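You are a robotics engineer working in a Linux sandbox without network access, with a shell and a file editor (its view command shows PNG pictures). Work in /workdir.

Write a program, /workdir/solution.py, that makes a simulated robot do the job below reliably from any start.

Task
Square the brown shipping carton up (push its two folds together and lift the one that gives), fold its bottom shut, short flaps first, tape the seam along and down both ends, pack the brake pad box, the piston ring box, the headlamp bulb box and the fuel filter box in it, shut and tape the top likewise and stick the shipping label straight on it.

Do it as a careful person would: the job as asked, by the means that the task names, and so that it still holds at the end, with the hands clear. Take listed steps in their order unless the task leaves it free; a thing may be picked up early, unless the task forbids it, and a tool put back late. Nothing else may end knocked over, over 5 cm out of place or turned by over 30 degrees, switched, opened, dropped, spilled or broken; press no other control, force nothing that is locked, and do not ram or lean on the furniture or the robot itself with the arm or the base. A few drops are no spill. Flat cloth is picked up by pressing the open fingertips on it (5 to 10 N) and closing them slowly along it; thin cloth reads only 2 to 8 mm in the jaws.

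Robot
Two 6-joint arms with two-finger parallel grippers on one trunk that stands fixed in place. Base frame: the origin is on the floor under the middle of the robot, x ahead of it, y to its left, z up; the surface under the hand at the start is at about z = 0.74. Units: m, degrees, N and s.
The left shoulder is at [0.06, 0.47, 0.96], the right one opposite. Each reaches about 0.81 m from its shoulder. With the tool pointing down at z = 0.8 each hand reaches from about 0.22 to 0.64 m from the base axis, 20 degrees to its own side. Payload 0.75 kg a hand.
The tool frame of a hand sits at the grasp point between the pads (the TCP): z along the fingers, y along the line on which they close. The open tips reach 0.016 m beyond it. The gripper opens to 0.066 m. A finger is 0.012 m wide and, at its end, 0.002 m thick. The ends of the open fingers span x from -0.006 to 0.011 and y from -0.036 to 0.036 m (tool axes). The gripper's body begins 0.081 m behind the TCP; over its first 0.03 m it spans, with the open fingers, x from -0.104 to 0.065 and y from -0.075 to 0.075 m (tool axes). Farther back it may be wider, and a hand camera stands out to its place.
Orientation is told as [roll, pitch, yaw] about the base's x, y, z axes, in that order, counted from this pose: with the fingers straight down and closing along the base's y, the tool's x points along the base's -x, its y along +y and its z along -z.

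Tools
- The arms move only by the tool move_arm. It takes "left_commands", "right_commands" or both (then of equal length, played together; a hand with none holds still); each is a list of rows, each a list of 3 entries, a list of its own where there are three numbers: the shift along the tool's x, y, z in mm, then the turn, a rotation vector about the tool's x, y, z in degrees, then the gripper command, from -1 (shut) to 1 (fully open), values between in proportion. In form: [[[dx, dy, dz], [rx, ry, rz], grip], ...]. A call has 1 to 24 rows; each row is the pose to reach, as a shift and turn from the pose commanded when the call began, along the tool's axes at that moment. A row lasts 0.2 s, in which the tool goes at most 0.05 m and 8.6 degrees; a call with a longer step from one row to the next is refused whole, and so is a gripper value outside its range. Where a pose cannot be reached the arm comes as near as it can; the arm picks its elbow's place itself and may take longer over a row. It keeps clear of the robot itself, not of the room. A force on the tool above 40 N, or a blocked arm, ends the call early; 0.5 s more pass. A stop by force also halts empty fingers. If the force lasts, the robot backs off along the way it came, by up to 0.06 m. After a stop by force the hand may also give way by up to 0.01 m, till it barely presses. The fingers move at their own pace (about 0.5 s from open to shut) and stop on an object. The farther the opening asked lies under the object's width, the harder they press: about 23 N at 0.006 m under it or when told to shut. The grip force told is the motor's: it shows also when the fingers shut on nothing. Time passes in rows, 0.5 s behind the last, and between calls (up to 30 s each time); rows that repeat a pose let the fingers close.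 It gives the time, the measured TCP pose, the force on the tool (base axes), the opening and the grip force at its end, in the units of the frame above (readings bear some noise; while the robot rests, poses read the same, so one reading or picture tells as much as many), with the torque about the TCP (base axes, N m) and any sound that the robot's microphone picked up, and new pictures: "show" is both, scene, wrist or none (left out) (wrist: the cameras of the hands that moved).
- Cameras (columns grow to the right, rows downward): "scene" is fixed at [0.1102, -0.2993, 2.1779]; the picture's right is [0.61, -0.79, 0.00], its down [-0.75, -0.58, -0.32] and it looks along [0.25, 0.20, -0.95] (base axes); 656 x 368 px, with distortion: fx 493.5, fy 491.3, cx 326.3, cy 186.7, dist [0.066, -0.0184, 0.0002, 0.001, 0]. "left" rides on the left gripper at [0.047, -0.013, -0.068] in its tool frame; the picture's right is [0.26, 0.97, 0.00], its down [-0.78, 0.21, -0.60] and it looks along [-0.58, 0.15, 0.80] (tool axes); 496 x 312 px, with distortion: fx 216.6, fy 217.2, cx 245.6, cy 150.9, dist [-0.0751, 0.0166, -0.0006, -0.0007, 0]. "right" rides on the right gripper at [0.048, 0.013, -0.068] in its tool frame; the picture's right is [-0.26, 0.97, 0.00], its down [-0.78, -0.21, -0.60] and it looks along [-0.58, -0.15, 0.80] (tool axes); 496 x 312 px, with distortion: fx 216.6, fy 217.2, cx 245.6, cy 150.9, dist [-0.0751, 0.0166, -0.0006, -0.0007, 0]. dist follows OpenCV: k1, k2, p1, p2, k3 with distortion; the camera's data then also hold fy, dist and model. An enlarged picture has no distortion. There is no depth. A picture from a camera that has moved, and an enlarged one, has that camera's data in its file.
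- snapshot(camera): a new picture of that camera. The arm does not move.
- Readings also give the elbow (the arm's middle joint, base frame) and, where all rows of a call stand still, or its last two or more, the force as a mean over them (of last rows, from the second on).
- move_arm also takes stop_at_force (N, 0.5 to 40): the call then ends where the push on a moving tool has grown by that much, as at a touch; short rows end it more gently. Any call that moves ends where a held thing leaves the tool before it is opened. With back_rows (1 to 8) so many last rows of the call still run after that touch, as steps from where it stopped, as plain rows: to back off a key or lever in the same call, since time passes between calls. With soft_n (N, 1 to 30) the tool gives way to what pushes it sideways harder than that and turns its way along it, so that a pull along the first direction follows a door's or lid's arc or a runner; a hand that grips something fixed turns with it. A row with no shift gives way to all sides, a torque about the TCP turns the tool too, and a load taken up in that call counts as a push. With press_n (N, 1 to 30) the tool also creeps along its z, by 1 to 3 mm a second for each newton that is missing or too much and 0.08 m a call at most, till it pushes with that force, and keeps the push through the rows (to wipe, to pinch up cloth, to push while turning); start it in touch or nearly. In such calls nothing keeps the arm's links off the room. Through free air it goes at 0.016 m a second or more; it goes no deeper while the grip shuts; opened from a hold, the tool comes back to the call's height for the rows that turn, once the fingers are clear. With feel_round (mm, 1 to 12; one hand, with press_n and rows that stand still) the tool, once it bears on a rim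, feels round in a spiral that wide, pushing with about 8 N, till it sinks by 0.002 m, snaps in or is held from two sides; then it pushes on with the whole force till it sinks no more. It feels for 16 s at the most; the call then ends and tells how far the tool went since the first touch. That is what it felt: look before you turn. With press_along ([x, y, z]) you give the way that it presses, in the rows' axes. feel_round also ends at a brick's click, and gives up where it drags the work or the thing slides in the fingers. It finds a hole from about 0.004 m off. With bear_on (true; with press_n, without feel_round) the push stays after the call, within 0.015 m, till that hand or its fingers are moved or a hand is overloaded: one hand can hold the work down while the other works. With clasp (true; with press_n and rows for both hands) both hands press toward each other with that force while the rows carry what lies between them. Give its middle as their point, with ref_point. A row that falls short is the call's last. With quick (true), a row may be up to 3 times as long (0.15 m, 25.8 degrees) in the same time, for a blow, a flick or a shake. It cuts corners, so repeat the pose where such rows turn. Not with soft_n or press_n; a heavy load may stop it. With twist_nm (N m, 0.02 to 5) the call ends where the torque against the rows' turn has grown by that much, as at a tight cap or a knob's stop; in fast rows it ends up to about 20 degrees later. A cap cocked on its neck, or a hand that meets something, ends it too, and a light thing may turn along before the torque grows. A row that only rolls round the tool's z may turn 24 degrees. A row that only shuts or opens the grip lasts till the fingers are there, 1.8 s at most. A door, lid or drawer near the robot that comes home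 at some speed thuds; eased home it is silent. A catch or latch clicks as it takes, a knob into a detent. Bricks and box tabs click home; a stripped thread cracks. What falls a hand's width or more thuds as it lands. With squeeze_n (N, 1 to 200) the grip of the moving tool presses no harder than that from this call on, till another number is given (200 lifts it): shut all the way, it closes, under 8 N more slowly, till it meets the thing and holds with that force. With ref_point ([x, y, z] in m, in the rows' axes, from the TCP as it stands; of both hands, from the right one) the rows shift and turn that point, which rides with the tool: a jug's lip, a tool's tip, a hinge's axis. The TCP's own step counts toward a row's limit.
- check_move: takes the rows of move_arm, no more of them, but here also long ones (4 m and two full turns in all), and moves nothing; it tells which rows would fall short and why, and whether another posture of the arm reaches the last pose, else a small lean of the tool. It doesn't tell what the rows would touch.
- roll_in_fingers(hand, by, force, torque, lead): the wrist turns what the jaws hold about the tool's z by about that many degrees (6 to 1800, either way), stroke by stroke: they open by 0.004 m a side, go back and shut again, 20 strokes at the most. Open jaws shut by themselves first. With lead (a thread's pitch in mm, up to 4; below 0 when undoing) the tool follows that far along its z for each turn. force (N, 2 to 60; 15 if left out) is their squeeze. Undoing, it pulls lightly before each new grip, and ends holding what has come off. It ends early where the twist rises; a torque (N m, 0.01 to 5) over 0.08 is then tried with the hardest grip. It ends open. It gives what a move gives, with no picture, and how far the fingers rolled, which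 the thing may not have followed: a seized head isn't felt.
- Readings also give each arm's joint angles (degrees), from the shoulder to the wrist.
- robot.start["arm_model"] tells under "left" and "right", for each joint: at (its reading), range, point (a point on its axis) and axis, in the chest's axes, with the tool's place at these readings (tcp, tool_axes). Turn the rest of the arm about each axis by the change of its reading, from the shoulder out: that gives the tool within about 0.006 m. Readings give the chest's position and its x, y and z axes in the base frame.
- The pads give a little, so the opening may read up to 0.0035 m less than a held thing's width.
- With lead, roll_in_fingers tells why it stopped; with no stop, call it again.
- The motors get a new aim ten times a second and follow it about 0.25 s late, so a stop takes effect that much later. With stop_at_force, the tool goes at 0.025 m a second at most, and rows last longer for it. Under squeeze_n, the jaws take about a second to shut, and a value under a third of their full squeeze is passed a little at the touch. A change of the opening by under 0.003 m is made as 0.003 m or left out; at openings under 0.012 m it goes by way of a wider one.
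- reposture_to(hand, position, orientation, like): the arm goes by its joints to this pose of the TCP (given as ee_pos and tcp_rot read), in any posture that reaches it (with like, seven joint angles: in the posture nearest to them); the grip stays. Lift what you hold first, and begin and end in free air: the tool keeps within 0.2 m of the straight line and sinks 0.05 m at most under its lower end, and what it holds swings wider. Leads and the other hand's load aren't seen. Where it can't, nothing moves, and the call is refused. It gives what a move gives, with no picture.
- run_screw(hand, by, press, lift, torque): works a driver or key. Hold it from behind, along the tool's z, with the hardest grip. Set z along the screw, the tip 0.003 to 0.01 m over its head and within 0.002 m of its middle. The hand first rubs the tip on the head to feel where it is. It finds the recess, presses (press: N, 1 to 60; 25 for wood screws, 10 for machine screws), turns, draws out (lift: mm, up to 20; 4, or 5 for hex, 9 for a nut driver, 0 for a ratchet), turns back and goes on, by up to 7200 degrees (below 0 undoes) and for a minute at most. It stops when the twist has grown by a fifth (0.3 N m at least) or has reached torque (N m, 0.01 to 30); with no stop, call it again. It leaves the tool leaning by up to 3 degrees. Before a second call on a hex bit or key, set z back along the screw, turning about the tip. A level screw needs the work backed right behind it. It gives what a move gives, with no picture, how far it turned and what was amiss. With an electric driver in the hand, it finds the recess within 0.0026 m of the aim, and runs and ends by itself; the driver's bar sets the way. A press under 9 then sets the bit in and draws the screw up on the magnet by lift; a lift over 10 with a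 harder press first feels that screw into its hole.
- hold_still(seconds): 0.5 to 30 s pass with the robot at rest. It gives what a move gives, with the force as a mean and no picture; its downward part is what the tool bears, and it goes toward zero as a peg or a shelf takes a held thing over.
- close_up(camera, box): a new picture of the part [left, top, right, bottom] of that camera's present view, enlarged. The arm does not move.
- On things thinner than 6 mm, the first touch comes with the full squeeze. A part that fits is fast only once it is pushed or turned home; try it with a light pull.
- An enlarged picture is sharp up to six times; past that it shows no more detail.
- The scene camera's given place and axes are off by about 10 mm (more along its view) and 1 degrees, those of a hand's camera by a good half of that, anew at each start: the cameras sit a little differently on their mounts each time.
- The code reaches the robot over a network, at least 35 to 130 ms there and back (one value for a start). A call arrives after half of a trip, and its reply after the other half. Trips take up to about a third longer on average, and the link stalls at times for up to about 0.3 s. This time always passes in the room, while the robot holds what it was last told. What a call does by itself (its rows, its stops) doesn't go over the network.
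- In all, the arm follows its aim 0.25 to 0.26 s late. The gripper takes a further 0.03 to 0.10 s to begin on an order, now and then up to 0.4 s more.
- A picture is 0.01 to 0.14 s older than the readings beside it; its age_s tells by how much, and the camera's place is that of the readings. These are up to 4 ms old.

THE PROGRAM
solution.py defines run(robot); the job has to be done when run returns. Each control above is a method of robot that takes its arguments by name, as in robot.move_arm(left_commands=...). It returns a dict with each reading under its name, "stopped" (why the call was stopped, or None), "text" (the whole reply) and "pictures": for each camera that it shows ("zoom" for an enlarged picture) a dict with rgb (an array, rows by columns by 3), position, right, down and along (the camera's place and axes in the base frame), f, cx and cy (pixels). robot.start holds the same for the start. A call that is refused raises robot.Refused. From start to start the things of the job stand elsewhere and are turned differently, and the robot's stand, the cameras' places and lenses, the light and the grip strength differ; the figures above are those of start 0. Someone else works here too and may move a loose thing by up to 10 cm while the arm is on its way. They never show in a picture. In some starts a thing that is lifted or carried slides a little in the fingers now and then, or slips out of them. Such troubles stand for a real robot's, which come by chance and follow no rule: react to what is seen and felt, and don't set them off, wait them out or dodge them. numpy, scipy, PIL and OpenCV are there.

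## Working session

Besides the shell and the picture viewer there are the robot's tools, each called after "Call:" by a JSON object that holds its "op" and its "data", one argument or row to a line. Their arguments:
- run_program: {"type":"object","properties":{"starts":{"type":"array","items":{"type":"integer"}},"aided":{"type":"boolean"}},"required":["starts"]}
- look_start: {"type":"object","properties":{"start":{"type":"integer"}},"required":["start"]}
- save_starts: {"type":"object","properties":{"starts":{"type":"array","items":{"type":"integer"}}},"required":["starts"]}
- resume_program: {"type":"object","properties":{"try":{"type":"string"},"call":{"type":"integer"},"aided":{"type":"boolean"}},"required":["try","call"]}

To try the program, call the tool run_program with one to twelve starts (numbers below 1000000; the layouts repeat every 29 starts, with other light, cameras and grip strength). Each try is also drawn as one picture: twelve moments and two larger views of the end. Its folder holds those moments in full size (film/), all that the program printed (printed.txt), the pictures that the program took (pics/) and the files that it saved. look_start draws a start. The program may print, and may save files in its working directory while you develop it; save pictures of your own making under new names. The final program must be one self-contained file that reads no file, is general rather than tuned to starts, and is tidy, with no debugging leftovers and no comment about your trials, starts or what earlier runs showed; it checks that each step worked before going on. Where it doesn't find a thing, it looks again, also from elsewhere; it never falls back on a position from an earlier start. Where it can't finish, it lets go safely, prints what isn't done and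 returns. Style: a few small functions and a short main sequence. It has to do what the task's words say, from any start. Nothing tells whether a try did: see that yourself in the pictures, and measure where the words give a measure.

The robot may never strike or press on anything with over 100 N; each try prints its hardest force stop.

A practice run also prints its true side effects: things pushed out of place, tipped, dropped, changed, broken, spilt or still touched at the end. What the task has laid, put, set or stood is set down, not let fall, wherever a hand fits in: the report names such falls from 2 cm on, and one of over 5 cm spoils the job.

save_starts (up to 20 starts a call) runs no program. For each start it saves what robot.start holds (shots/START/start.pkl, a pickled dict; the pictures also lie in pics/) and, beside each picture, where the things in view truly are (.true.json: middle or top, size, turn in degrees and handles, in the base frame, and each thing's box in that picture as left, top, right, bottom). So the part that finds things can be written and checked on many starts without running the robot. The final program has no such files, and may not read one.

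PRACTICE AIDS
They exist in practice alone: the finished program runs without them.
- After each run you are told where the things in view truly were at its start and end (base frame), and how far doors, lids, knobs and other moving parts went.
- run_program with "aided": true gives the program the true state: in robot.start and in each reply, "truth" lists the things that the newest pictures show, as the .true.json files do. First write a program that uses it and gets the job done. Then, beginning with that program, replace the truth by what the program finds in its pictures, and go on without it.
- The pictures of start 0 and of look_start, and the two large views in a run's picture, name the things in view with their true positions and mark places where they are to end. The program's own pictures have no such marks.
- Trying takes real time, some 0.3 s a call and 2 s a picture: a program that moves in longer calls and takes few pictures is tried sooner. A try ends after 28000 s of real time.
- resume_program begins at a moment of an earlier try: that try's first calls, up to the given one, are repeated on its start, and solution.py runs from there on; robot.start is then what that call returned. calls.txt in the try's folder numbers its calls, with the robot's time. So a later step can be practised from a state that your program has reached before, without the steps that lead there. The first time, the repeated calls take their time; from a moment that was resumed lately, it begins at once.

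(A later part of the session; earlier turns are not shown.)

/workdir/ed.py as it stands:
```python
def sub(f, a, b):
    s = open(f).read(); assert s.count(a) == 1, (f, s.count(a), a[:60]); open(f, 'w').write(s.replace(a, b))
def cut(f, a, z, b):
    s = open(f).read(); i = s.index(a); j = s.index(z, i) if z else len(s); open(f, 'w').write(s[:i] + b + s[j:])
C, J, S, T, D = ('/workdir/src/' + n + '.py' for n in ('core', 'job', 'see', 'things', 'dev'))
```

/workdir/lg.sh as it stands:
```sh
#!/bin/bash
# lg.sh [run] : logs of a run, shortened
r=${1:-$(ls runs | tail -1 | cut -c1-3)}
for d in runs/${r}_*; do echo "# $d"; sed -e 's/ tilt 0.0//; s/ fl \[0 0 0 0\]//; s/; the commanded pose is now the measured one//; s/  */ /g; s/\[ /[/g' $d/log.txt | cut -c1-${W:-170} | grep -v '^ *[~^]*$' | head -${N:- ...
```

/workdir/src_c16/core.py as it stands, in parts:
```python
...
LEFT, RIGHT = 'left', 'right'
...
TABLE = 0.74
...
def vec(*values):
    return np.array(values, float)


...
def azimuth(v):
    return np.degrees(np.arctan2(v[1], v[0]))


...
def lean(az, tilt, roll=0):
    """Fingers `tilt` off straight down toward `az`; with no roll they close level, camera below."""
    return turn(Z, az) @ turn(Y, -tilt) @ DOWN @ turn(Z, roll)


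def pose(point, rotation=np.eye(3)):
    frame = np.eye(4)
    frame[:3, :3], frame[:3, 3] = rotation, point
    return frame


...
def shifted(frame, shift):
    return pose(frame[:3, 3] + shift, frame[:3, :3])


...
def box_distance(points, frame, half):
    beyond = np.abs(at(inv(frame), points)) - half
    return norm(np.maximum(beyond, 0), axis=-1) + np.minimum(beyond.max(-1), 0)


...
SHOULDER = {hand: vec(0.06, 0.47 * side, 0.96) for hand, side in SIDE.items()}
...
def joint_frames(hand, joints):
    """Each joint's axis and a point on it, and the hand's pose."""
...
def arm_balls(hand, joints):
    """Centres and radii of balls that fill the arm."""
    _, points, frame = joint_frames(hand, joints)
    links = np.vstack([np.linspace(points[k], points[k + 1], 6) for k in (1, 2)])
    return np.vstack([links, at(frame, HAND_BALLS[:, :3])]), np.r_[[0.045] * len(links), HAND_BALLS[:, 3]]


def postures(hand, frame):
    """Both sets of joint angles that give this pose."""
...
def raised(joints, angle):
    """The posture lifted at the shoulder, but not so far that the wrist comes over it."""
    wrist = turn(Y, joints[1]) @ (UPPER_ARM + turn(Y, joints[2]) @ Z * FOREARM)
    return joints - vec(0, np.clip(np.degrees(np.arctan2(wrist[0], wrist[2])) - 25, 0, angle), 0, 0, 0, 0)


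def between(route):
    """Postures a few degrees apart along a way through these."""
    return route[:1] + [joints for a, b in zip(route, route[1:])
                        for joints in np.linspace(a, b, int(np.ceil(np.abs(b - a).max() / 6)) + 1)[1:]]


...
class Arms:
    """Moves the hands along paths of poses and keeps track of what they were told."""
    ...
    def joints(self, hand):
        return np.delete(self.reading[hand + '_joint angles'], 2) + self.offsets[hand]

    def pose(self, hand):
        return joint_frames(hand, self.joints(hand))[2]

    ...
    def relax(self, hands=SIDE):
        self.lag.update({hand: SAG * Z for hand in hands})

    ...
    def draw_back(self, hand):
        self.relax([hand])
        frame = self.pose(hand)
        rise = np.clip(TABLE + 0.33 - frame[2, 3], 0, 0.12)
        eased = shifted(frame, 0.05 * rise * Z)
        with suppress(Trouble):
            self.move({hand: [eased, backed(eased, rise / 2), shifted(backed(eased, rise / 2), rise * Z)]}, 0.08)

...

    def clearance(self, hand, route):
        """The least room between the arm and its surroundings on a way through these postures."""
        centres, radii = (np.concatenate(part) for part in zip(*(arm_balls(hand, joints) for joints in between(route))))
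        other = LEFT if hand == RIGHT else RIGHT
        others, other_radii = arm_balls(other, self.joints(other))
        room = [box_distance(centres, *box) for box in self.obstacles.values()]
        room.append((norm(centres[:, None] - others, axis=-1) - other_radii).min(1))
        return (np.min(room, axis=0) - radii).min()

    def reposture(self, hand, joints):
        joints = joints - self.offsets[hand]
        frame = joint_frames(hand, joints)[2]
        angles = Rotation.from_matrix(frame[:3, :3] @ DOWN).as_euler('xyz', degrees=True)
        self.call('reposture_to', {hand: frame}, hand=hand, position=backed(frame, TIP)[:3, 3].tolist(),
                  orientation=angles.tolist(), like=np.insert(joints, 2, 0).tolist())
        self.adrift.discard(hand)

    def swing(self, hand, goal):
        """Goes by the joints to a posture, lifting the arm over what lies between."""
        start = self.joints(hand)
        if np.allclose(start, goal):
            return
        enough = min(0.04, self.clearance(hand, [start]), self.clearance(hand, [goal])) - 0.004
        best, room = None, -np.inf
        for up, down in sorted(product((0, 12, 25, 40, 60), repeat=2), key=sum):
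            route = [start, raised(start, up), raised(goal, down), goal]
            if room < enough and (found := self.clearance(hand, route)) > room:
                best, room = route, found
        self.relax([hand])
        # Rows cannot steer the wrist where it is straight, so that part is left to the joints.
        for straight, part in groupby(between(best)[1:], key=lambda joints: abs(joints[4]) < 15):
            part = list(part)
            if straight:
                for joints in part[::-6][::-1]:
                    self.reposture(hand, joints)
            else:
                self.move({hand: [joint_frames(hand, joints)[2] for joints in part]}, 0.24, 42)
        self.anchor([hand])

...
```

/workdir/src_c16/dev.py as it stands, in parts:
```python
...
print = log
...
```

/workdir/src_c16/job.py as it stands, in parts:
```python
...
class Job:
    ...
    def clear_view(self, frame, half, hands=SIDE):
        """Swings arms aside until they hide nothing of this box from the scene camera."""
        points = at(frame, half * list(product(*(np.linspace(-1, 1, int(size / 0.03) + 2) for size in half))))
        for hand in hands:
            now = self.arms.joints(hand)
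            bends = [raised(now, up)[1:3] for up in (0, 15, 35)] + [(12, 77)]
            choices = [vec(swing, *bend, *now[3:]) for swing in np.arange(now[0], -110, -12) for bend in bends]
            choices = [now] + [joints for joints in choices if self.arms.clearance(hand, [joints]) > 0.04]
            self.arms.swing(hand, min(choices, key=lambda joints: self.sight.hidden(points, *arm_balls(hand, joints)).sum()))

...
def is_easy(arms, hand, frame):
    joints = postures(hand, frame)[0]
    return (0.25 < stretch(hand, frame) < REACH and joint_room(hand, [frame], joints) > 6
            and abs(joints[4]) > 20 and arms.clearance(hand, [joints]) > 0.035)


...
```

```bash
cd /workdir && cat > t22.py <<'EOF'
exec(open('src/core.py').read())
import types
class R: start={'left_ee_pos':[.33,.11,1.02],'left_tcp_rot':[0,0,0],'right_ee_pos':[.32,-.3,1.04],'right_tcp_rot':[0,0,0],'left_joint angles':[52,18,0,72,0,90,52],'right_joint angles':[20,12,0,77,0,91,50]}
a=Arms(R)
a.obstacles={'table and boards': (pose(vec(0, 0, TABLE)), vec(2, 2, 0.07)),'stand': (pose(vec(-0.1, 0, TABLE)), vec(0.27, 0.6, 0.1))}
spot=vec(.42,.12,TABLE+.004); fr=shifted(pose(spot,lean(azimuth(spot-SHOULDER[LEFT]),8)),.04*Z)
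goal=postures(LEFT,fr)[0]
for start in (vec(-100,30,70,0,70,0),vec(-100,40,50,0,90,0),vec(-100,12,77,0,90,0)):
    enough=min(.04,a.clearance(LEFT,[start]),a.clearance(LEFT,[goal]))-.004
    r=[start,start,goal,goal]
    print('enough',round(enough,3),'direct',round(a.clearance(LEFT,r),3),[ (round(j[0]),round(joint_frames(LEFT,j)[2][2,3]-TABLE,3)) for j in between(r)[::3]])
EOF
python3 t22.py
```

```text
enough -0.03 direct -0.026 [(-100, np.float64(0.185)), (-83, np.float64(0.167)), (-65, np.float64(0.15)), (-48, np.float64(0.132)), (-31, np.float64(0.115)), (-13, np.float64(0.098)), (4, np.float64(0.081)), (21, np.float64(0.065)), (38, np.float64(0.049))]
enough -0.03 direct -0.026 [(-100, np.float64(0.195)), (-83, np.float64(0.176)), (-65, np.float64(0.156)), (-48, np.float64(0.137)), (-31, np.float64(0.118)), (-13, np.float64(0.1)), (4, np.float64(0.082)), (21, np.float64(0.065)), (38, np.float64(0.049))]
enough -0.03 direct -0.026 [(-100, np.float64(0.29)), (-83, np.float64(0.262)), (-65, np.float64(0.232)), (-48, np.float64(0.203)), (-31, np.float64(0.173)), (-13, np.float64(0.143)), (4, np.float64(0.113)), (21, np.float64(0.083)), (38, np.float64(0.054))]
```

```bash
cd /workdir && grep -n "clearance" src/*.py && python3 - <<'EOF'
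from ed import *
cut(C, "    def clearance(self, hand, route):", "    def reposture(", '''    def clearance(self, hand, joints):
        """The room between the arm in this posture and its surroundings."""
        other = LEFT if hand == RIGHT else RIGHT
        (centres, radii), (others, other_radii) = arm_balls(hand, joints), arm_balls(other, self.joints(other))
        room = [box_distance(centres, *box) for box in self.obstacles.values()]
        room.append((norm(centres[:, None] - others, axis=-1) - other_radii).min(1))
        return (np.min(room, axis=0) - radii).min()

    def lack_of_room(self, hand, route):
        """How much too near the arm comes to anything on a way through these postures; close to either end less room will do."""
        rooms = np.array([self.clearance(hand, joints) for joints in between(route)])
        tips = np.array([joint_frames(hand, joints)[2][:3, 3] for joints in between(route)])
        wanted = np.min([rooms[end] + 0.4 * norm(tips - tips[end], axis=1) for end in (0, -1)], axis=0)
        return (np.minimum(wanted, 0.05) - rooms).max()

''')
cut(C, "        enough = min(0.04, self.clearance", "        self.relax([hand])\n        # Rows", '''        best, least = None, np.inf
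        for up, down in sorted(product((0, 12, 25, 40, 60), repeat=2), key=sum):
            route = [start, raised(start, up), raised(goal, down), goal]
            if least > 0.012 and (lack := self.lack_of_room(hand, route)) < least - 0.002:
                best, least = route, lack
''')
sub(J, "self.arms.clearance(hand, [joints]) > 0.04]", "self.arms.clearance(hand, joints) > 0.04]")
sub(J, "arms.clearance(hand, [joints]) > 0.035)", "arms.clearance(hand, joints) > 0.035)")
EOF
grep -n "clearance" src/*.py
cat > t22.py <<'EOF'
exec(open('src/core.py').read())
import time
class R: start={'left_ee_pos':[.33,.11,1.02],'left_tcp_rot':[0,0,0],'right_ee_pos':[.32,-.3,1.04],'right_tcp_rot':[0,0,0],'left_joint angles':[52,18,0,72,0,90,52],'right_joint angles':[20,12,0,77,0,91,50]}
a=Arms(R)
a.obstacles={'table and boards': (pose(vec(0, 0, TABLE)), vec(2, 2, 0.07)),'stand': (pose(vec(-0.1, 0, TABLE)), vec(0.27, 0.6, 0.1))}
spot=vec(.42,.12,TABLE+.004); fr=shifted(pose(spot,lean(azimuth(spot-SHOULDER[LEFT]),8)),.04*Z)
goal=postures(LEFT,fr)[0]
for start in (vec(-100,30,70,0,70,0),vec(-100,40,50,0,90,0),vec(-100,12,77,0,90,0)):
    t=time.time(); best, least = None, np.inf
    for up, down in sorted(product((0, 12, 25, 40, 60), repeat=2), key=sum):
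        route = [start, raised(start, up), raised(goal, down), goal]
        if least > 0.012 and (lack := a.lack_of_room(LEFT, route)) < least - 0.002:
            best, least, w = route, lack,(up,down)
    print(w,round(least,3),round(time.time()-t,2),[ (round(j[0]),float(round(joint_frames(LEFT,j)[2][2,3]-TABLE,3))) for j in between(best)[::3]])
EOF
python3 t22.py
```

```text
src/core.py:397:    def clearance(self, hand, route):
src/core.py:419:        enough = min(0.04, self.clearance(hand, [start]), self.clearance(hand, [goal])) - 0.004
src/core.py:423:            if room < enough and (found := self.clearance(hand, route)) > room:
src/job.py:42:            choices = [now] + [joints for joints in choices if self.arms.clearance(hand, [joints]) > 0.04]
src/job.py:112:            and abs(joints[4]) > 20 and arms.clearance(hand, [joints]) > 0.035)
src/core.py:397:    def clearance(self, hand, joints):
src/core.py:407:        rooms = np.array([self.clearance(hand, joints) for joints in between(route)])
src/job.py:42:            choices = [now] + [joints for joints in choices if self.arms.clearance(hand, joints) > 0.04]
src/job.py:112:            and abs(joints[4]) > 20 and arms.clearance(hand, joints) > 0.035)
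(0, 12) 0.0 0.04 [(-100, 0.185), (-83, 0.181), (-65, 0.176), (-48, 0.172), (-31, 0.168), (-13, 0.164), (4, 0.161), (21, 0.157), (38, 0.153), (44, 0.044)]
(0, 12) 0.0 0.04 [(-100, 0.195), (-83, 0.189), (-65, 0.183), (-48, 0.178), (-31, 0.172), (-13, 0.167), (4, 0.162), (21, 0.158), (38, 0.154), (44, 0.044)]
(0, 12) 0.0 0.04 [(-100, 0.29), (-83, 0.273), (-65, 0.255), (-48, 0.238), (-31, 0.221), (-13, 0.205), (4, 0.189), (21, 0.173), (38, 0.157), (44, 0.044)]
```

```bash
cd /workdir && python3 - <<'EOF'
from ed import *
sub(C, "np.minimum(wanted, 0.05)", "np.minimum(wanted, 0.045)")
sub(C, "if least > 0.012 and", "if least > 0.004 and")
EOF
./b.py -l 1 -v square_up -c 24; cat runs/165_start1002/printed.txt runs/165_start1000/printed.txt runs/165_start1001/printed.txt; cat once.py both.py
```

```text
Trouble in trying to square the carton up: the folds did not give
Trouble in trying to square the carton up: the folds did not give
Trouble in trying to square the carton up: the folds did not give
Trouble in trying to square the carton up: a fingertip slipped off its fold
Trouble in trying to square the carton up: the folds did not give
Trouble in trying to square the carton up: the folds did not give
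Trouble in trying to square the carton up: the folds did not give
Trouble in trying to square the carton up: the folds did not give
Trouble in trying to square the carton up: the folds did not give
Stopped: could not square the carton up. Not done: square the carton up, stand it bottom up, spread the long bottom flaps, fold the short bottom flaps, shut and tape the bottom, tip it over, stand it top up, spread the long top flaps, pack the four boxes, fold the short top flaps, shut and tape the top, stick the label on
Trouble in trying to square the carton up: the folds did not give
Trouble in trying to square the carton up: the folds did not give
Trouble in trying to square the carton up: the folds did not give
Trouble in trying to square the carton up: the folds did not give
Trouble in trying to square the carton up: the folds did not give
Trouble in trying to square the carton up: the folds did not give
The carton is packed, taped and labelled.
Trouble in trying to square the carton up: the folds did not give
Trouble in trying to square the carton up: the folds did not give
Trouble in trying to shut and tape the carton: the tape did not take
The carton is packed, taped and labelled.
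_u = Job.until; Job.until = lambda s, d, a, w, tries=3: _u(s, d, a, w, 1)
_u = Job.until; Job.until = lambda s, d, a, w, tries=3: _u(s, d, a, w, 3)
```

Call:
{"op": "run_program", "data": {
  "starts": [1002,1000,1001,1005],
  "aided": true
}}

```text
start 1002: the program ran to its end; ended at 512 s after 320 calls; force stops 0; side effects: none; picture: runs/166_start1002/film.png
truly, at the start (base frame, m): brake pad box middle [0.452, -0.417, 0.764], turned 99.0 degrees; brown shipping carton inside top [0.327, 0.12, 0.828], turned -79.0 degrees; piston ring box middle [0.549, -0.394, 0.76], turned 106.0 degrees; headlamp bulb box middle [0.417, -0.271, 0.769], turned 104.0 degrees; fuel filter box middle [0.515, -0.248, 0.768], turned 101.0 degrees; shipping label middle [0.514, 0.558, 0.824], turned -86.0 degrees; brown shipping carton back bottom flap middle [0.311, -0.056, 0.752], turned to 0.0 degrees (shut 90.0, open 0.0); brown shipping carton back wall middle [0.403, -0.039, 0.752], turned to 178.0 degrees (shut 90.0, open 0.0); brown shipping carton left bottom flap middle [0.276, 0.146, 0.749], turned to 0.0 degrees (shut 90.0, open 0.0); brown shipping carton left wall middle [0.364, 0.163, 0.749], turned to 2.0 degrees (shut 90.0, open 0.0); spares board middle [0.481, -0.322, 0.75], turned 13.0 degrees; brown shipping carton front bottom flap middle [0.279, 0.11, 0.742], turned to 0.0 degrees (shut 90.0, open 0.0); brown shipping carton left top flap middle [0.453, 0.179, 0.749], turned to 0.0 degrees (shut 90.0, open 0.0); brown shipping carton back top flap middle [0.495, -0.021, 0.752], turned to 0.0 degrees (shut 90.0, open 0.0); brown shipping carton front top flap middle [0.463, 0.146, 0.742], turned to 0.0 degrees (shut 90.0,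 open 0.0); red tape gun middle [0.462, 0.407, 0.778], turned 4.0 degrees
truly, at the end (base frame, m): brown shipping carton middle [0.406, -0.009, 0.742], turned -86.0 degrees; brake pad box middle [0.452, -0.417, 0.764], turned 99.0 degrees; brown shipping carton inside top [0.361, -0.012, 0.828], turned -86.0 degrees; piston ring box middle [0.549, -0.394, 0.76], turned 106.0 degrees; headlamp bulb box middle [0.417, -0.271, 0.769], turned 104.0 degrees; fuel filter box middle [0.515, -0.248, 0.768], turned 101.0 degrees; shipping label middle [0.514, 0.558, 0.824], turned -86.0 degrees; brown shipping carton back bottom flap middle [0.312, -0.016, 0.915], turned to 0.4 degrees (shut 90.0, open 0.0); brown shipping carton left wall middle [0.398, 0.112, 0.829], turned to 89.5 degrees (shut 90.0, open 0.0); brown shipping carton left bottom flap middle [0.309, 0.106, 0.829], turned to 1.2 degrees (shut 90.0, open 0.0); brown shipping carton left top flap middle [0.488, 0.118, 0.829], turned to 0.1 degrees (shut 90.0, open 0.0); brown shipping carton right bottom flap middle [0.324, -0.137, 0.828], turned to -0.0 degrees (shut 90.0, open 0.0); red tape gun middle [0.462, 0.407, 0.778], turned 4.0 degrees; brown shipping carton back wall middle [0.406, -0.01, 0.915], turned to 90.5 degrees (shut 90.0, open 0.0); brown shipping carton right wall middle [0.413, -0.131, 0.829], turned to 89.5 degrees (shut 90.0, open 0.0); tape board middle [0.459, 0.472, 0.75], turned -86.0 degrees
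truly, parts that move: brown shipping carton back bottom flap turns from 90 (shut) to 0 (open) degrees: 0 at the start, 0 to 0.4 on the way, 0.4 at the end; brown shipping carton back wall turns from 90 (shut) to 0 (open) degrees: 178 at the start, 45 to 178 on the way, 90.5 at the end; brown shipping carton left bottom flap turns from 90 (shut) to 0 (open) degrees: 0 at the start, 0 to 2.3 on the way, 1.2 at the end; brown shipping carton left wall turns from 90 (shut) to 0 (open) degrees: 2 at the start, 2 to 135 on the way, 89.5 at the end; brown shipping carton front bottom flap turns from 90 (shut) to 0 (open) degrees: 0 at the start, 0 to 0.1 on the way, 0.1 at the end; brown shipping carton left top flap turns from 90 (shut) to 0 (open) degrees: 0 at the start, 0 to 0.1 on the way, 0.1 at the end; brown shipping carton back top flap turns from 90 (shut) to 0 (open) degrees: 0 at the start, 0 to 0.3 on the way, 0.3 at the end; brown shipping carton front top flap turns from 90 (shut) to 0 (open) degrees: 0 at the start, 0 to 0.4 on the way, 0.2 at the end

start 1000: the program ran to its end; ended at 467 s after 275 calls; force stops 0; side effects: none; picture: runs/166_start1000/film.png
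truly, at the start (base frame, m): brake pad box middle [0.339, -0.423, 0.764], turned 15.0 degrees; brown shipping carton inside top [0.361, -0.004, 0.828], turned -77.0 degrees; piston ring box middle [0.37, -0.517, 0.76], turned 22.0 degrees; headlamp bulb box middle [0.481, -0.375, 0.769], turned 19.0 degrees; fuel filter box middle [0.513, -0.47, 0.768], turned 17.0 degrees; shipping label middle [0.51, 0.419, 0.824], turned -87.0 degrees; brown shipping carton left bottom flap middle [0.309, 0.019, 0.749], turned to 0.0 degrees (shut 90.0, open 0.0); brown shipping carton left wall middle [0.396, 0.04, 0.749], turned to 2.0 degrees (shut 90.0, open 0.0); brown shipping carton front bottom flap middle [0.313, -0.016, 0.742], turned to 0.0 degrees (shut 90.0, open 0.0); brown shipping carton left top flap middle [0.484, 0.061, 0.749], turned to 0.0 degrees (shut 90.0, open 0.0); brown shipping carton front top flap middle [0.496, 0.028, 0.742], turned to 0.0 degrees (shut 90.0, open 0.0); brown shipping carton back bottom flap middle [0.352, -0.181, 0.752], turned to 0.0 degrees (shut 90.0, open 0.0); brown shipping carton back wall middle [0.444, -0.159, 0.752], turned to 178.0 degrees (shut 90.0, open 0.0); brown shipping carton back top flap middle [0.535, -0.138, 0.752], turned to 0.0 degrees (shut 90.0, open 0.0); red tape gun middle [0.455, 0.27, 0.778], turned 3.0 degrees; spares board middle [0.435, -0.443, 0.75], turned -71.0 degrees
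truly, at the end (base frame, m): brown shipping carton middle [0.464, -0.074, 0.742], turned -79.0 degrees; brake pad box middle [0.339, -0.423, 0.764], turned 15.0 degrees; brown shipping carton inside top [0.42, -0.082, 0.828], turned -79.0 degrees; piston ring box middle [0.37, -0.517, 0.76], turned 22.0 degrees; headlamp bulb box middle [0.481, -0.375, 0.769], turned 19.0 degrees; fuel filter box middle [0.513, -0.47, 0.768], turned 17.0 degrees; shipping label middle [0.51, 0.419, 0.824], turned -87.0 degrees; red tape gun middle [0.455, 0.27, 0.778], turned 3.0 degrees; brown shipping carton back bottom flap middle [0.372, -0.091, 0.915], turned to 0.4 degrees (shut 90.0, open 0.0); brown shipping carton left wall middle [0.442, 0.046, 0.829], turned to 90.0 degrees (shut 90.0, open 0.0); brown shipping carton left bottom flap middle [0.353, 0.029, 0.829], turned to 0.3 degrees (shut 90.0, open 0.0); brown shipping carton left top flap middle [0.53, 0.062, 0.829], turned to 1.0 degrees (shut 90.0, open 0.0); brown shipping carton right bottom flap middle [0.398, -0.21, 0.828], turned to -0.0 degrees (shut 90.0, open 0.0); tape board middle [0.454, 0.335, 0.75], turned -87.0 degrees; brown shipping carton back wall middle [0.464, -0.074, 0.915], turned to 90.0 degrees (shut 90.0, open 0.0); brown shipping carton right wall middle [0.487, -0.193, 0.829], turned to 90.0 degrees (shut 90.0, open 0.0)
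truly, parts that move: brown shipping carton left bottom flap turns from 90 (shut) to 0 (open) degrees: 0 at the start, -0.5 to 0.3 on the way, 0.3 at the end; brown shipping carton left wall turns from 90 (shut) to 0 (open) degrees: 2 at the start, 2 to 135 on the way, 90 at the end; brown shipping carton front bottom flap turns from 90 (shut) to 0 (open) degrees: 0 at the start, 0 to 0.8 on the way, 0.6 at the end; brown shipping carton left top flap turns from 90 (shut) to 0 (open) degrees: 0 at the start, 0 to 1.1 on the way, 1 at the end; brown shipping carton front top flap turns from 90 (shut) to 0 (open) degrees: 0 at the start, 0 to 0.2 on the way, 0.2 at the end; brown shipping carton back bottom flap turns from 90 (shut) to 0 (open) degrees: 0 at the start, 0 to 0.4 on the way, 0.4 at the end; brown shipping carton back wall turns from 90 (shut) to 0 (open) degrees: 178 at the start, 45 to 178 on the way, 90 at the end; brown shipping carton back top flap turns from 90 (shut) to 0 (open) degrees: 0 at the start, 0 to 0.5 on the way, 0.4 at the end

start 1001: the program ran to its end; ended at 393 s after 236 calls; force stops 0; side effects: none; picture: runs/166_start1001/film.png
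truly, at the start (base frame, m): brake pad box middle [0.449, -0.461, 0.764], turned -91.0 degrees; brown shipping carton inside top [0.301, -0.066, 0.828], turned -87.0 degrees; piston ring box middle [0.349, -0.467, 0.76], turned -84.0 degrees; headlamp bulb box middle [0.458, -0.611, 0.769], turned -86.0 degrees; fuel filter box middle [0.358, -0.617, 0.768], turned -89.0 degrees; shipping label middle [0.468, 0.368, 0.824], turned -87.0 degrees; brown shipping carton left bottom flap middle [0.254, -0.033, 0.749], turned to 0.0 degrees (shut 90.0, open 0.0); brown shipping carton left wall middle [0.344, -0.029, 0.749], turned to 2.0 degrees (shut 90.0, open 0.0); brown shipping carton front bottom flap middle [0.252, -0.069, 0.742], turned to 0.0 degrees (shut 90.0, open 0.0); brown shipping carton left top flap middle [0.434, -0.025, 0.749], turned to 0.0 degrees (shut 90.0, open 0.0); brown shipping carton front top flap middle [0.439, -0.06, 0.742], turned to 0.0 degrees (shut 90.0, open 0.0); brown shipping carton back wall middle [0.354, -0.234, 0.752], turned to 178.0 degrees (shut 90.0, open 0.0); brown shipping carton back bottom flap middle [0.26, -0.238, 0.752], turned to 0.0 degrees (shut 90.0, open 0.0); brown shipping carton back top flap middle [0.447, -0.229, 0.752], turned to 0.0 degrees (shut 90.0, open 0.0); spares board middle [0.404, -0.549, 0.75], turned -177.0 degrees; red tape gun middle [0.415, 0.218, 0.778], turned 3.0 degrees
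truly, at the end (base frame, m): brown shipping carton middle [0.418, -0.128, 0.742], turned -86.0 degrees; brake pad box middle [0.449, -0.461, 0.764], turned -91.0 degrees; brown shipping carton inside top [0.374, -0.131, 0.828], turned -86.0 degrees; piston ring box middle [0.349, -0.467, 0.76], turned -84.0 degrees; headlamp bulb box middle [0.458, -0.611, 0.769], turned -86.0 degrees; fuel filter box middle [0.358, -0.617, 0.768], turned -89.0 degrees; shipping label middle [0.468, 0.368, 0.824], turned -87.0 degrees; red tape gun middle [0.415, 0.218, 0.778], turned 3.0 degrees; brown shipping carton back bottom flap middle [0.325, -0.134, 0.915], turned to 0.3 degrees (shut 90.0, open 0.0); brown shipping carton left wall middle [0.41, -0.006, 0.829], turned to 90.3 degrees (shut 90.0, open 0.0); brown shipping carton left bottom flap middle [0.32, -0.013, 0.829], turned to 1.2 degrees (shut 90.0, open 0.0); brown shipping carton left top flap middle [0.5, 0.0, 0.829], turned to 0.0 degrees (shut 90.0, open 0.0); brown shipping carton right bottom flap middle [0.337, -0.256, 0.829], turned to -0.0 degrees (shut 90.0, open 0.0); tape board middle [0.413, 0.283, 0.75], turned -87.0 degrees; brown shipping carton back wall middle [0.418, -0.127, 0.915], turned to 89.7 degrees (shut 90.0, open 0.0); brown shipping carton right wall middle [0.427, -0.249, 0.829], turned to 90.3 degrees (shut 90.0, open 0.0)
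truly, parts that move: brown shipping carton left bottom flap turns from 90 (shut) to 0 (open) degrees: 0 at the start, 0 to 2.4 on the way, 1.2 at the end; brown shipping carton left wall turns from 90 (shut) to 0 (open) degrees: 2 at the start, 2 to 135 on the way, 90.3 at the end; brown shipping carton front bottom flap turns from 90 (shut) to 0 (open) degrees: 0 at the start, 0 to 0.6 on the way, 0.6 at the end; brown shipping carton left top flap turns from 90 (shut) to 0 (open) degrees: 0 at the start, 0 to 0.1 on the way, 0 at the end; brown shipping carton front top flap turns from 90 (shut) to 0 (open) degrees: 0 at the start, 0 to 0.1 on the way, 0.1 at the end; brown shipping carton back wall turns from 90 (shut) to 0 (open) degrees: 178 at the start, 45 to 178 on the way, 89.7 at the end; brown shipping carton back bottom flap turns from 90 (shut) to 0 (open) degrees: 0 at the start, 0 to 0.3 on the way, 0.3 at the end; brown shipping carton back top flap turns from 90 (shut) to 0 (open) degrees: 0 at the start, 0 to 0.4 on the way, 0.4 at the end

start 1005: the program ran to its end; ended at 587 s after 285 calls; force stops 0; side effects: none; picture: runs/166_start1005/film.png
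truly, at the start (base frame, m): brake pad box middle [0.668, -0.484, 0.764], turned -172.0 degrees; brown shipping carton inside top [0.375, 0.025, 0.828], turned -90.0 degrees; piston ring box middle [0.647, -0.387, 0.76], turned -165.0 degrees; headlamp bulb box middle [0.521, -0.515, 0.769], turned -167.0 degrees; fuel filter box middle [0.5, -0.417, 0.768], turned -170.0 degrees; shipping label middle [0.505, 0.422, 0.824], turned -90.0 degrees; brown shipping carton left bottom flap middle [0.33, 0.06, 0.749], turned to 0.0 degrees (shut 90.0, open 0.0); brown shipping carton front bottom flap middle [0.326, 0.025, 0.742], turned to 0.0 degrees (shut 90.0, open 0.0); brown shipping carton left wall middle [0.42, 0.06, 0.749], turned to 2.0 degrees (shut 90.0, open 0.0); brown shipping carton left top flap middle [0.51, 0.06, 0.749], turned to 0.0 degrees (shut 90.0, open 0.0); brown shipping carton front top flap middle [0.514, 0.025, 0.742], turned to 0.0 degrees (shut 90.0, open 0.0); brown shipping carton back bottom flap middle [0.326, -0.145, 0.752], turned to 0.0 degrees (shut 90.0, open 0.0); brown shipping carton back wall middle [0.42, -0.145, 0.752], turned to 178.0 degrees (shut 90.0, open 0.0); red tape gun middle [0.443, 0.276, 0.778], turned 0.0 degrees; brown shipping carton back top flap middle [0.514, -0.145, 0.752], turned to 0.0 degrees (shut 90.0, open 0.0); tape board middle [0.445, 0.34, 0.75], turned -90.0 degrees
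truly, at the end (base frame, m): brown shipping carton middle [0.436, -0.083, 0.742], turned -85.0 degrees; brake pad box middle [0.668, -0.484, 0.764], turned -172.0 degrees; brown shipping carton inside top [0.392, -0.087, 0.828], turned -85.0 degrees; piston ring box middle [0.647, -0.387, 0.76], turned -165.0 degrees; headlamp bulb box middle [0.521, -0.515, 0.769], turned -167.0 degrees; fuel filter box middle [0.5, -0.417, 0.768], turned -170.0 degrees; shipping label middle [0.505, 0.422, 0.824], turned -90.0 degrees; brown shipping carton back bottom flap middle [0.343, -0.092, 0.915], turned to 0.4 degrees (shut 90.0, open 0.0); brown shipping carton right bottom flap middle [0.358, -0.213, 0.828], turned to -0.1 degrees (shut 90.0, open 0.0); brown shipping carton back wall middle [0.436, -0.083, 0.915], turned to 90.2 degrees (shut 90.0, open 0.0); brown shipping carton right wall middle [0.447, -0.204, 0.829], turned to 89.8 degrees (shut 90.0, open 0.0); brown shipping carton back top flap middle [0.529, -0.074, 0.915], turned to 0.5 degrees (shut 90.0, open 0.0); brown shipping carton front bottom flap middle [0.343, -0.091, 0.742], turned to 0.2 degrees (shut 90.0, open 0.0); brown shipping carton left bottom flap middle [0.335, 0.03, 0.829], turned to 0.4 degrees (shut 90.0, open 0.0); brown shipping carton right top flap middle [0.537, -0.196, 0.828], turned to -0.1 degrees (shut 90.0, open 0.0); brown shipping carton left wall middle [0.425, 0.038, 0.829], turned to 89.8 degrees (shut 90.0, open 0.0)
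truly, parts that move: brown shipping carton left bottom flap turns from 90 (shut) to 0 (open) degrees: 0 at the start, 0 to 0.4 on the way, 0.4 at the end; brown shipping carton front bottom flap turns from 90 (shut) to 0 (open) degrees: 0 at the start, 0 to 0.2 on the way, 0.2 at the end; brown shipping carton left wall turns from 90 (shut) to 0 (open) degrees: 2 at the start, 2 to 135 on the way, 89.8 at the end; brown shipping carton left top flap turns from 90 (shut) to 0 (open) degrees: 0 at the start, 0 to 0 on the way, 0 at the end; brown shipping carton front top flap turns from 90 (shut) to 0 (open) degrees: 0 at the start, 0 to 0.4 on the way, 0.2 at the end; brown shipping carton back bottom flap turns from 90 (shut) to 0 (open) degrees: 0 at the start, 0 to 0.4 on the way, 0.4 at the end; brown shipping carton back wall turns from 90 (shut) to 0 (open) degrees: 178 at the start, 45 to 178 on the way, 90.2 at the end; brown shipping carton back top flap turns from 90 (shut) to 0 (open) degrees: 0 at the start, 0 to 0.5 on the way, 0.5 at the end
```

```bash
cd /workdir && N=110 ./lg.sh 166 | grep -v "^ *[0-9]* *$" | awk '/^# /{p=0; print} /== 1/{p=1} /offsets/{print} p' | cut -c1-130 | head -190
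```

```text
# runs/166_start1000
 offsets [1.5 -0.2 0.1 -3.4 -0.8 2.5] [-0.8 -0.2 -0.1 2.1 0.9 0.4]
== 1 square_up 76 t=194
 78 (0.425,-0.078) az 101 sh 2 lying fl [0 -2 0 0] m 36 
 80 L [317 -118 510] F[-2 -2 1] g0 R [-757 312 188] F[-1 -1 1] g0 (0.424,-0.077) az 102 sh 2 lying 
 88 reached L [215 -2 18] F[-1 0 2] g0 R [-214 -1 16] F[-1 -1 2] g0 (0.425,-0.077) az 102 sh 2 lying 
 91 L [222 2 -4] F[3 1 5] g0 R [-215 5 -4] F[0 0 6] g0 (0.425,-0.078) az 102 sh 2 lying 
 touch l 1.4 F5 r 2.0 F6
 93 L [207 8 -3] F[10 2 1] g0 R [-207 7 -3] F[-5 4 -2] g0 (0.424,-0.070) az 101 sh 2 lying 
 95 R [-207 7 9] F[-8 1 -5] g0 
 97 L [207 9 -3] F[20 2 2] g0 R [-206 7 15] F[-16 1 -5] g0 (0.427,-0.068) az 100 sh 2 lying 
 99 R [-202 7 78] F[-17 2 -1] g0 (0.429,-0.063) az 101 sh 2 lying tilt 0.6 z 0.788 
 101 L [209 7 2] F[-5 -3 -5] g0 R [-222 6 10] F[1 -2 2] g0 (0.429,-0.068) az 102 sh 2 lying 
Trouble in trying to square the carton up: the folds did not give
 103 L [227 20 181] F[-1 0 -3] g0 
 105 L [226 19 183] F[-2 0 -3] g0 R [-236 22 189] F[0 -1 -3] g0 
 109 (0.429,-0.068) az 101 sh 2 lying fl [0 -3 0 1] m 38 
 111 L [233 22 301] F[-1 0 -2] g0 R [-227 -88 330] F[-1 5 -2] g0 
 118 reached L [216 -2 17] F[-2 -2 1] g0 R [-214 -1 15] F[-1 -2 2] g0 
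 121 L [222 1 -3] F[1 -1 2] g0 R [-215 6 -4] F[-1 1 6] g0 
 touch l 2.5 F2 r 1.4 F6
 123 L [207 12 -2] F[10 3 1] g0 R [-207 7 -4] F[-5 1 -3] g0 (0.430,-0.060) az 101 sh 2 lying 
 125 R [-206 7 14] F[-7 0 -4] g0 (0.430,-0.060) az 100 sh 2 lying 
 127 L [207 13 -3] F[23 4 2] g0 R [-206 8 19] F[-17 0 -3] g0 (0.433,-0.059) az 100 sh 2 lying 
 129 L [203 12 -2] F[20 3 -3] g0 R [-202 7 83] F[-16 1 -2] g0 (0.436,-0.055) az 100 sh 2 lying tilt 1.4 z 0.79 
 131 L [211 13 1] F[-5 -3 -5] g0 R [-220 4 15] F[1 -1 2] g0 (0.436,-0.060) az 101 sh 2 lying fl [0 0 0 1] 
Trouble in trying to square the carton up: the folds did not give
 133 L [225 26 182] F[-1 -1 -3] g0 
 135 R [-236 20 192] F[0 -1 -4] g0 
 139 (0.436,-0.060) az 101 sh 1 lying fl [0 -3 0 1] m 38 
 141 L [232 32 298] F[-2 -2 -1] g0 R [-326 12 194] F[0 -1 0] g0 
 148 reached L [219 -1 17] F[-2 -2 2] g0 R [-219 -2 14] F[1 -3 2] g0 
 151 L [225 3 -4] F[-1 0 2] g0 R [-219 3 -4] F[-2 3 15] g0 
 touch l 1.5 F2 r 1.8 F15
 153 L [207 11 -3] F[11 3 2] g0 R [-206 7 -2] F[-6 0 -5] g0 (0.437,-0.053) az 100 sh 2 lying fl [0 0 0 1] 
 155 R [-206 7 16] F[-10 2 -5] g0 
 157 L [206 12 -3] F[25 4 2] g0 R [-206 7 21] F[-17 1 -4] g0 (0.440,-0.051) az 100 sh 2 lying fl [0 0 0 1] 
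 159 L [202 12 -2] F[19 3 -3] g0 R [-201 7 85] F[-18 0 -1] g0 (0.442,-0.047) az 100 sh 2 lying tilt 0.7 z 0.792 fl [0 0 0 1] 
 161 L [214 12 1] F[-5 -4 -5] g0 R [-223 5 19] F[-1 -1 3] g0 (0.442,-0.052) az 101 sh 2 lying fl [0 0 0 1] 
Trouble in trying to square the carton up: the folds did not give
 163 L [228 25 183] F[-1 -1 -3] g0 
 165 R [-238 21 196] F[-1 -1 -3] g0 
 169 (0.443,-0.053) az 100 sh 1 lying fl [0 -4 0 1] m 39 
 171 L [235 32 303] F[-2 -1 0] g0 R [-331 10 199] F[0 2 -1] g0 
 178 reached L [220 -2 17] F[3 2 2] g0 R [-219 -1 12] F[0 -3 2] g0 
 181 L [224 3 -4] F[-1 -1 3] g0 R [-221 4 -4] F[-1 4 11] g0 
 touch l 1.4 F3 r 1.4 F11
 183 L [207 9 -3] F[10 3 2] g0 R [-206 7 -3] F[-8 5 1] g0 (0.443,-0.046) az 100 sh 2 lying fl [0 0 0 1] 
 185 R [-206 6 6] F[-8 1 -4] g0 (0.443,-0.045) az 100 sh 2 lying fl [0 0 0 1] 
 187 L [206 10 -3] F[22 5 3] g0 R [-206 7 11] F[-18 0 -3] g0 (0.445,-0.045) az 100 sh 2 lying fl [0 0 0 1] 
 189 L [203 10 -2] F[20 3 -3] g0 R [-202 7 74] F[-17 2 -2] g0 (0.448,-0.041) az 100 sh 2 lying tilt 0.7 z 0.786 fl [0 0 0 1] 
 191 L [214 9 1] F[-5 -3 -5] g0 R [-224 3 9] F[0 -2 2] g0 (0.448,-0.045) az 100 sh 2 lying fl [0 0 0 1] 
Trouble in trying to square the carton up: the folds did not give
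 193 L [227 22 182] F[-1 0 -3] g0 
 195 L [226 22 184] F[-1 -1 -2] g0 R [-238 18 187] F[0 0 -4] g0 
 199 (0.449,-0.046) az 100 sh 1 lying fl [0 -3 -1 1] m 39 
 201 L [232 26 300] F[-2 -1 -2] g0 R [-333 6 189] F[0 0 0] g0 
 208 reached L [216 -2 16] F[1 0 2] g0 R [-216 -3 12] F[1 -1 2] g0 
 211 L [220 2 -4] F[-1 1 3] g0 R [-217 2 -4] F[-1 1 15] g0 
 touch l 1.4 F3 r 1.3 F15
 213 L [207 9 -3] F[10 3 1] g0 R [-207 5 -3] F[-6 3 0] g0 (0.448,-0.038) az 100 sh 2 lying fl [0 0 0 1] 
 215 R [-206 5 9] F[-7 1 -5] g0 (0.447,-0.039) az 99 sh 2 lying fl [0 0 0 1] 
 217 L [207 9 -3] F[22 4 1] g0 R [-206 5 14] F[-18 2 -4] g0 (0.450,-0.037) az 99 sh 2 lying fl [0 0 0 1] 
 219 R [-202 6 78] F[-17 0 -3] g0 (0.452,-0.032) az 100 sh 2 lying fl [0 0 0 1] 
 221 L [213 9 1] F[-3 -2 -3] g0 R [-220 2 13] F[0 -1 2] g0 (0.452,-0.038) az 100 sh 2 lying fl [0 0 0 1] 
Trouble in trying to square the carton up: the folds did not give
 223 L [226 23 182] F[-1 0 -3] g0 
 225 L [226 23 184] F[-2 0 -3] g0 R [-235 17 190] F[0 -1 -3] g0 
 229 (0.452,-0.039) az 100 sh 1 lying fl [0 -3 0 2] m 37 
 231 L [232 29 300] F[0 -2 -2] g0 R [-329 1 195] F[0 3 -1] g0 
 238 reached L [216 -1 17] F[0 0 2] g0 R [-215 0 13] F[0 -1 2] g0 
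 241 L [217 0 5] F[3 3 17] g0 R [-215 4 -4] F[-3 4 11] g0 
 touch l 10.5 F17 r 2.1 F11
 243 L [207 8 -3] F[5 3 1] g0 
 245 L [212 3 -4] F[-1 0 2] g0 (0.452,-0.039) az 100 sh 2 lying fl [0 0 0 1] 
 touch l 1.9 F2 r 1.7 F14
 247 R [-207 7 -3] F[-8 2 -3] g0 (0.453,-0.034) az 99 sh 2 lying fl [0 0 0 1] 
 249 R [-206 7 15] F[-9 1 -4] g0 (0.453,-0.033) az 99 sh 2 lying fl [0 0 0 1] 
 251 R [-205 7 9] F[-18 1 -4] g0 (0.454,-0.032) az 99 sh 11 lying fl [0 0 0 1] 
 253 R [-192 7 43] F[-12 -1 1] g0 (0.453,-0.019) az 99 sh 36 lying fl [0 0 0 1] 
 255 L [132 5 -73] F[11 2 2] g0 R [-140 8 83] F[-13 9 16] g0 (0.461,-0.092) az 99 sh 87 lying fl [0 0 0 1] 
 257 (0.461,-0.091) az 99 sh 88 lying fl [0 0 0 1] 
 259 L [286 -1 88] F[-4 -4 -3] g0 R [-133 8 84] F[-5 1 15] g0 (0.459,-0.084) az 100 sh 88 lying fl [0 0 0 1] 
 261 R [-78 6 55] F[-8 9 11] g0 (0.453,-0.016) az 101 sh 135 lying fl [0 0 0 1] 
 263 (0.453,-0.015) az 101 sh 135 lying fl [0 0 0 1] 
 265 R [-22 8 150] F[0 -1 -4] g0 (0.464,-0.073) az 101 sh 90 lying fl [0 0 0 1] 
 268 (0.463,-0.074) az 100 sh 90 lying fl [1 0 -3 3] m 47 
 270 R [-350 -78 157] F[-1 11 -2] g66 (0.464,-0.074) az 101 sh 90 lying fl [0 0 0 1] 
 273 R [-115 168 196] F[3 -4 3] g66 
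 wrist (0.463,-0.074) az 100 sh 90 lying fl [0 0 0 4] 
== end call 275 t 463.4
# runs/166_start1001
 offsets [0.5 0.2 -0.2 -3.6 1.5 -1.1] [1.5 0.2 -0.4 -2. -1.4 2.6]
== 1 square_up 71 t=175
 73 (0.353,-0.149) az 93 sh 2 lying m 40 
 75 L [336 -102 515] F[-1 -2 0] g0 R [-514 47 282] F[-1 0 -2] g0 (0.350,-0.151) az 92 sh 2 lying 
 78 L [13 -18 13] F[-1 0 12] g0 (0.352,-0.154) az 92 sh 2 lying 
 touch l 16.7 F12
 80 L [13 -18 13] F[3 6 10] g0 (0.385,-0.145) az 93 sh 2 lying 
 82 L [16 -17 43] F[-8 -5 -3] g0 (0.386,-0.142) az 93 sh 2 lying 
 85 (0.388,-0.138) az 94 sh 2 lying m 38 
 87 L [119 -124 455] F[-4 -4 0] g0 (0.380,-0.143) az 90 sh 2 lying tilt 0.7 z 0.747 
 94 reached L [218 1 18] F[-1 -1 2] g0 R [-211 -7 16] F[0 -2 2] g0 (0.386,-0.142) az 93 sh 2 lying 
 97 L [224 5 -3] F[0 0 7] g0 R [-211 -2 -3] F[1 -1 3] g0 
 touch l 2.4 F7 r 3.1 F3
 99 L [212 12 -3] F[11 5 4] g0 R [-203 1 -3] F[-6 2 -1] g0 (0.387,-0.135) az 93 sh 2 lying 
 101 R [-203 1 14] F[-7 2 -5] g0 
 103 L [211 12 -2] F[19 4 1] g0 R [-203 1 19] F[-16 1 -5] g0 (0.388,-0.135) az 92 sh 2 lying 
 105 L [207 12 -3] F[19 3 -3] g0 R [-199 1 81] F[-18 0 -1] g0 (0.393,-0.128) az 92 sh 2 lying 
 107 L [215 11 1] F[-6 -4 -4] g0 R [-216 -2 11] F[0 -1 2] g0 (0.392,-0.135) az 93 sh 2 lying 
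Trouble in trying to square the carton up: the folds did not give
 109 L [234 25 178] F[0 1 -4] g0 
 111 R [-230 14 191] F[0 0 -4] g0 
 114 (0.394,-0.131) az 94 sh 2 lying m 39 gauge [2. 4. 1.]
 116 L [234 24 182] F[-1 -1 -2] g0 R [-207 -190 335] F[-1 5 -1] g0 
 123 reached L [220 2 15] F[2 1 2] g0 R [-212 -7 17] F[0 -2 2] g0 
 126 L [223 5 -3] F[2 1 12] g0 R [-213 0 -3] F[-1 0 2] g0 
 touch l 2.1 F12 r 2.8 F2
 128 L [212 14 -3] F[10 4 3] g0 R [-203 4 -1] F[-5 -1 -4] g0 (0.393,-0.131) az 93 sh 2 lying 
 130 L [211 14 -2] F[9 3 2] g0 R [-202 3 18] F[-6 0 -4] g0 (0.394,-0.131) az 92 sh 2 lying 
 132 L [211 14 -3] F[23 6 2] g0 R [-202 4 24] F[-16 2 -4] g0 (0.397,-0.131) az 92 sh 2 lying 
 134 L [206 14 -1] F[15 0 -3] g0 R [-198 4 87] F[-18 1 -1] g0 (0.403,-0.124) az 92 sh 2 lying tilt 0.6 z 0.791 
 136 L [214 15 2] F[-6 -4 -5] g0 R [-217 0 17] F[0 -1 2] g0 (0.402,-0.129) az 93 sh 2 lying 
Trouble in trying to square the carton up: the folds did not give
 138 L [232 29 179] F[-1 -1 -4] g0 
 140 R [-232 17 196] F[1 -1 -4] g0 
 143 (0.404,-0.126) az 93 sh 2 lying m 39 
 145 L [231 28 184] F[-3 -2 -2] g0 R [-207 -174 336] F[0 6 -3] g0 (0.403,-0.129) az 93 sh 2 lying 
 148 L [-12 0 13] F[0 -1 12] g0 (0.404,-0.133) az 93 sh 2 lying 
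 touch l 16.6 F12
 150 L [-12 -1 14] F[-3 -4 11] g0 (0.407,-0.144) az 93 sh 2 lying 
 152 L [-8 6 41] F[-1 0 -3] g0 (0.405,-0.143) az 93 sh 2 lying 
 155 (0.407,-0.139) az 94 sh 2 lying m 38 
 157 L [89 -108 466] F[-2 -2 -2] g0 
 164 reached L [223 1 17] F[-3 -2 3] g0 R [-214 -7 16] F[0 -1 2] g0 
 167 L [230 6 -3] F[3 1 11] g0 R [-217 -1 -2] F[0 -2 2] g0 
 touch l 1.9 F11 r 3.3 F2
 169 L [212 11 -3] F[10 4 5] g0 R [-202 5 2] F[-4 1 -5] g0 (0.406,-0.137) az 93 sh 2 lying 
 171 L [212 9 0] F[5 4 3] g0 R [-178 14 23] F[0 1 -5] g0 (0.406,-0.149) az 95 sh 2 lying 
 173 L [201 17 5] F[4 3 2] g0 R [-159 18 29] F[-1 2 -4] g0 (0.406,-0.152) az 96 sh 2 lying 
 175 L [237 -8 -1] F[-6 -5 -5] g0 R [-206 2 20] F[0 -2 2] g0 
Trouble in trying to square the carton up: a fingertip slipped off its fold
 177 L [258 5 175] F[-1 0 -4] g0 
 179 L [257 5 177] F[-1 -1 -4] g0 R [-219 18 201] F[0 0 -4] g0 
 182 (0.408,-0.148) az 96 sh 2 lying m 40 
 184 L [256 4 180] F[-1 -2 -2] g0 R [-212 -162 332] F[0 5 -1] g0 
 187 L [28 -4 12] F[-2 0 11] g0 (0.407,-0.154) az 96 sh 2 lying 
 touch l 16.4 F11
 189 L [28 -3 12] F[-6 1 10] g0 (0.405,-0.147) az 95 sh 2 lying 
 191 L [32 -2 43] F[-1 0 -4] g0 (0.406,-0.144) az 95 sh 2 lying 
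 194 (0.408,-0.141) az 96 sh 2 lying m 40 
 196 L [146 54 325] F[-8 -4 2] g0 (0.405,-0.144) az 95 sh 2 lying 
 203 reached L [221 0 19] F[-2 0 3] g0 R [-215 -7 16] F[-1 0 3] g0 
 206 L [227 5 -3] F[2 1 7] g0 R [-215 -3 -2] F[1 -2 2] g0 
 touch l 2.1 F7 r 3.4 F2
 208 L [212 11 -2] F[11 3 5] g0 R [-203 1 -3] F[-5 4 1] g0 (0.407,-0.136) az 95 sh 2 lying 
 210 R [-203 2 12] F[-9 1 -5] g0 (0.407,-0.137) az 94 sh 2 lying 
 212 L [211 11 -13] F[23 5 3] g0 R [-203 1 8] F[-17 2 -4] g0 (0.408,-0.137) az 94 sh 9 lying 
 214 L [199 10 -44] F[14 1 -1] g0 R [-192 2 39] F[-14 1 1] g0 (0.410,-0.128) az 95 sh 32 lying 
 216 L [139 10 -74] F[10 2 3] g0 R [-138 3 83] F[-11 3 20] g0 (0.413,-0.145) az 93 sh 85 lying fl [0 1 0 0] 
 218 (0.413,-0.145) az 93 sh 85 lying fl [0 2 0 0] 
 220 L [289 15 91] F[-5 -4 -2] g0 R [-132 3 84] F[-6 -1 21] g0 (0.411,-0.138) az 93 sh 86 lying fl [0 1 0 0] 
 222 L [221 20 115] F[-3 -3 -3] g0 R [-73 9 56] F[-13 10 20] g0 (0.414,-0.069) az 94 sh 135 lying fl [0 1 0 1] 
 224 (0.415,-0.069) az 94 sh 135 lying fl [0 1 0 1] 
 226 R [-15 14 141] F[0 -1 -4] g0 (0.418,-0.127) az 94 sh 90 lying fl [0 1 0 1] 
 229 (0.419,-0.123) az 95 sh 90 lying fl [0 2 -2 6] m 58 
 231 R [-386 -88 147] F[1 -2 1] g66 (0.419,-0.128) az 94 sh 90 lying fl [0 1 0 1] 
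 234 R [-114 165 198] F[2 -3 2] g66 
 wrist (0.418,-0.124) az 94 sh 90 lying fl [1 2 -1 5] 
== end call 236 t 390.2
# runs/166_start1002
 offsets [-0.2 -0. 0. -0.9 0.6 -3.2] [-1.3 -0.4 -0.1 5.4 -0.8 0.7]
== 1 square_up 75 t=188
 77 (0.389,0.048) az 101 sh 2 lying m 36 
 79 L [219 -13 444] F[-1 -1 0] g0 R [-727 -4 194] F[2 4 0] g0 (0.387,0.044) az 101 sh 2 lying 
 82 L [29 -6 9] F[3 1 9] g0 (0.387,0.043) az 101 sh 2 lying 
 touch l 14.5 F9
 84 L [31 -6 9] F[-9 -2 8] g0 (0.387,0.063) az 101 sh 2 lying 
 86 L [32 -7 51] F[0 0 -4] g0 (0.387,0.065) az 101 sh 2 lying 
 89 (0.388,0.069) az 101 sh 2 lying m 38 gauge [2. 4. 0.]
 91 L [91 -93 363] F[-5 -4 2] g0 
 99 reached L [218 -1 15] F[-1 -1 2] g0 R [-211 -6 16] F[1 -2 1] g0 
 102 L [222 3 -2] F[-1 -1 2] g0 R [-211 -1 1] F[-2 3 12] g0 
 touch l 3.3 F2 r 6.9 F12
 104 R [-208 2 -4] F[-10 9 11] g0 
 touch l 2.4 F2 r 1.6 F12
 108 L [210 7 -2] F[8 2 2] g0 R [-202 3 0] F[-6 0 0] g0 (0.389,0.072) az 101 sh 2 lying tilt 0.6 z 0.749 
 110 R [-202 3 8] F[-7 0 -5] g0 (0.387,0.071) az 100 sh 2 lying tilt 0.6 z 0.753 
 112 L [210 8 -1] F[17 3 2] g0 R [-201 3 13] F[-16 1 -4] g0 (0.390,0.072) az 100 sh 2 lying tilt 0.7 z 0.756 
 114 R [-198 3 75] F[-18 0 -1] g0 (0.392,0.075) az 101 sh 2 lying tilt 1.6 z 0.787 
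```

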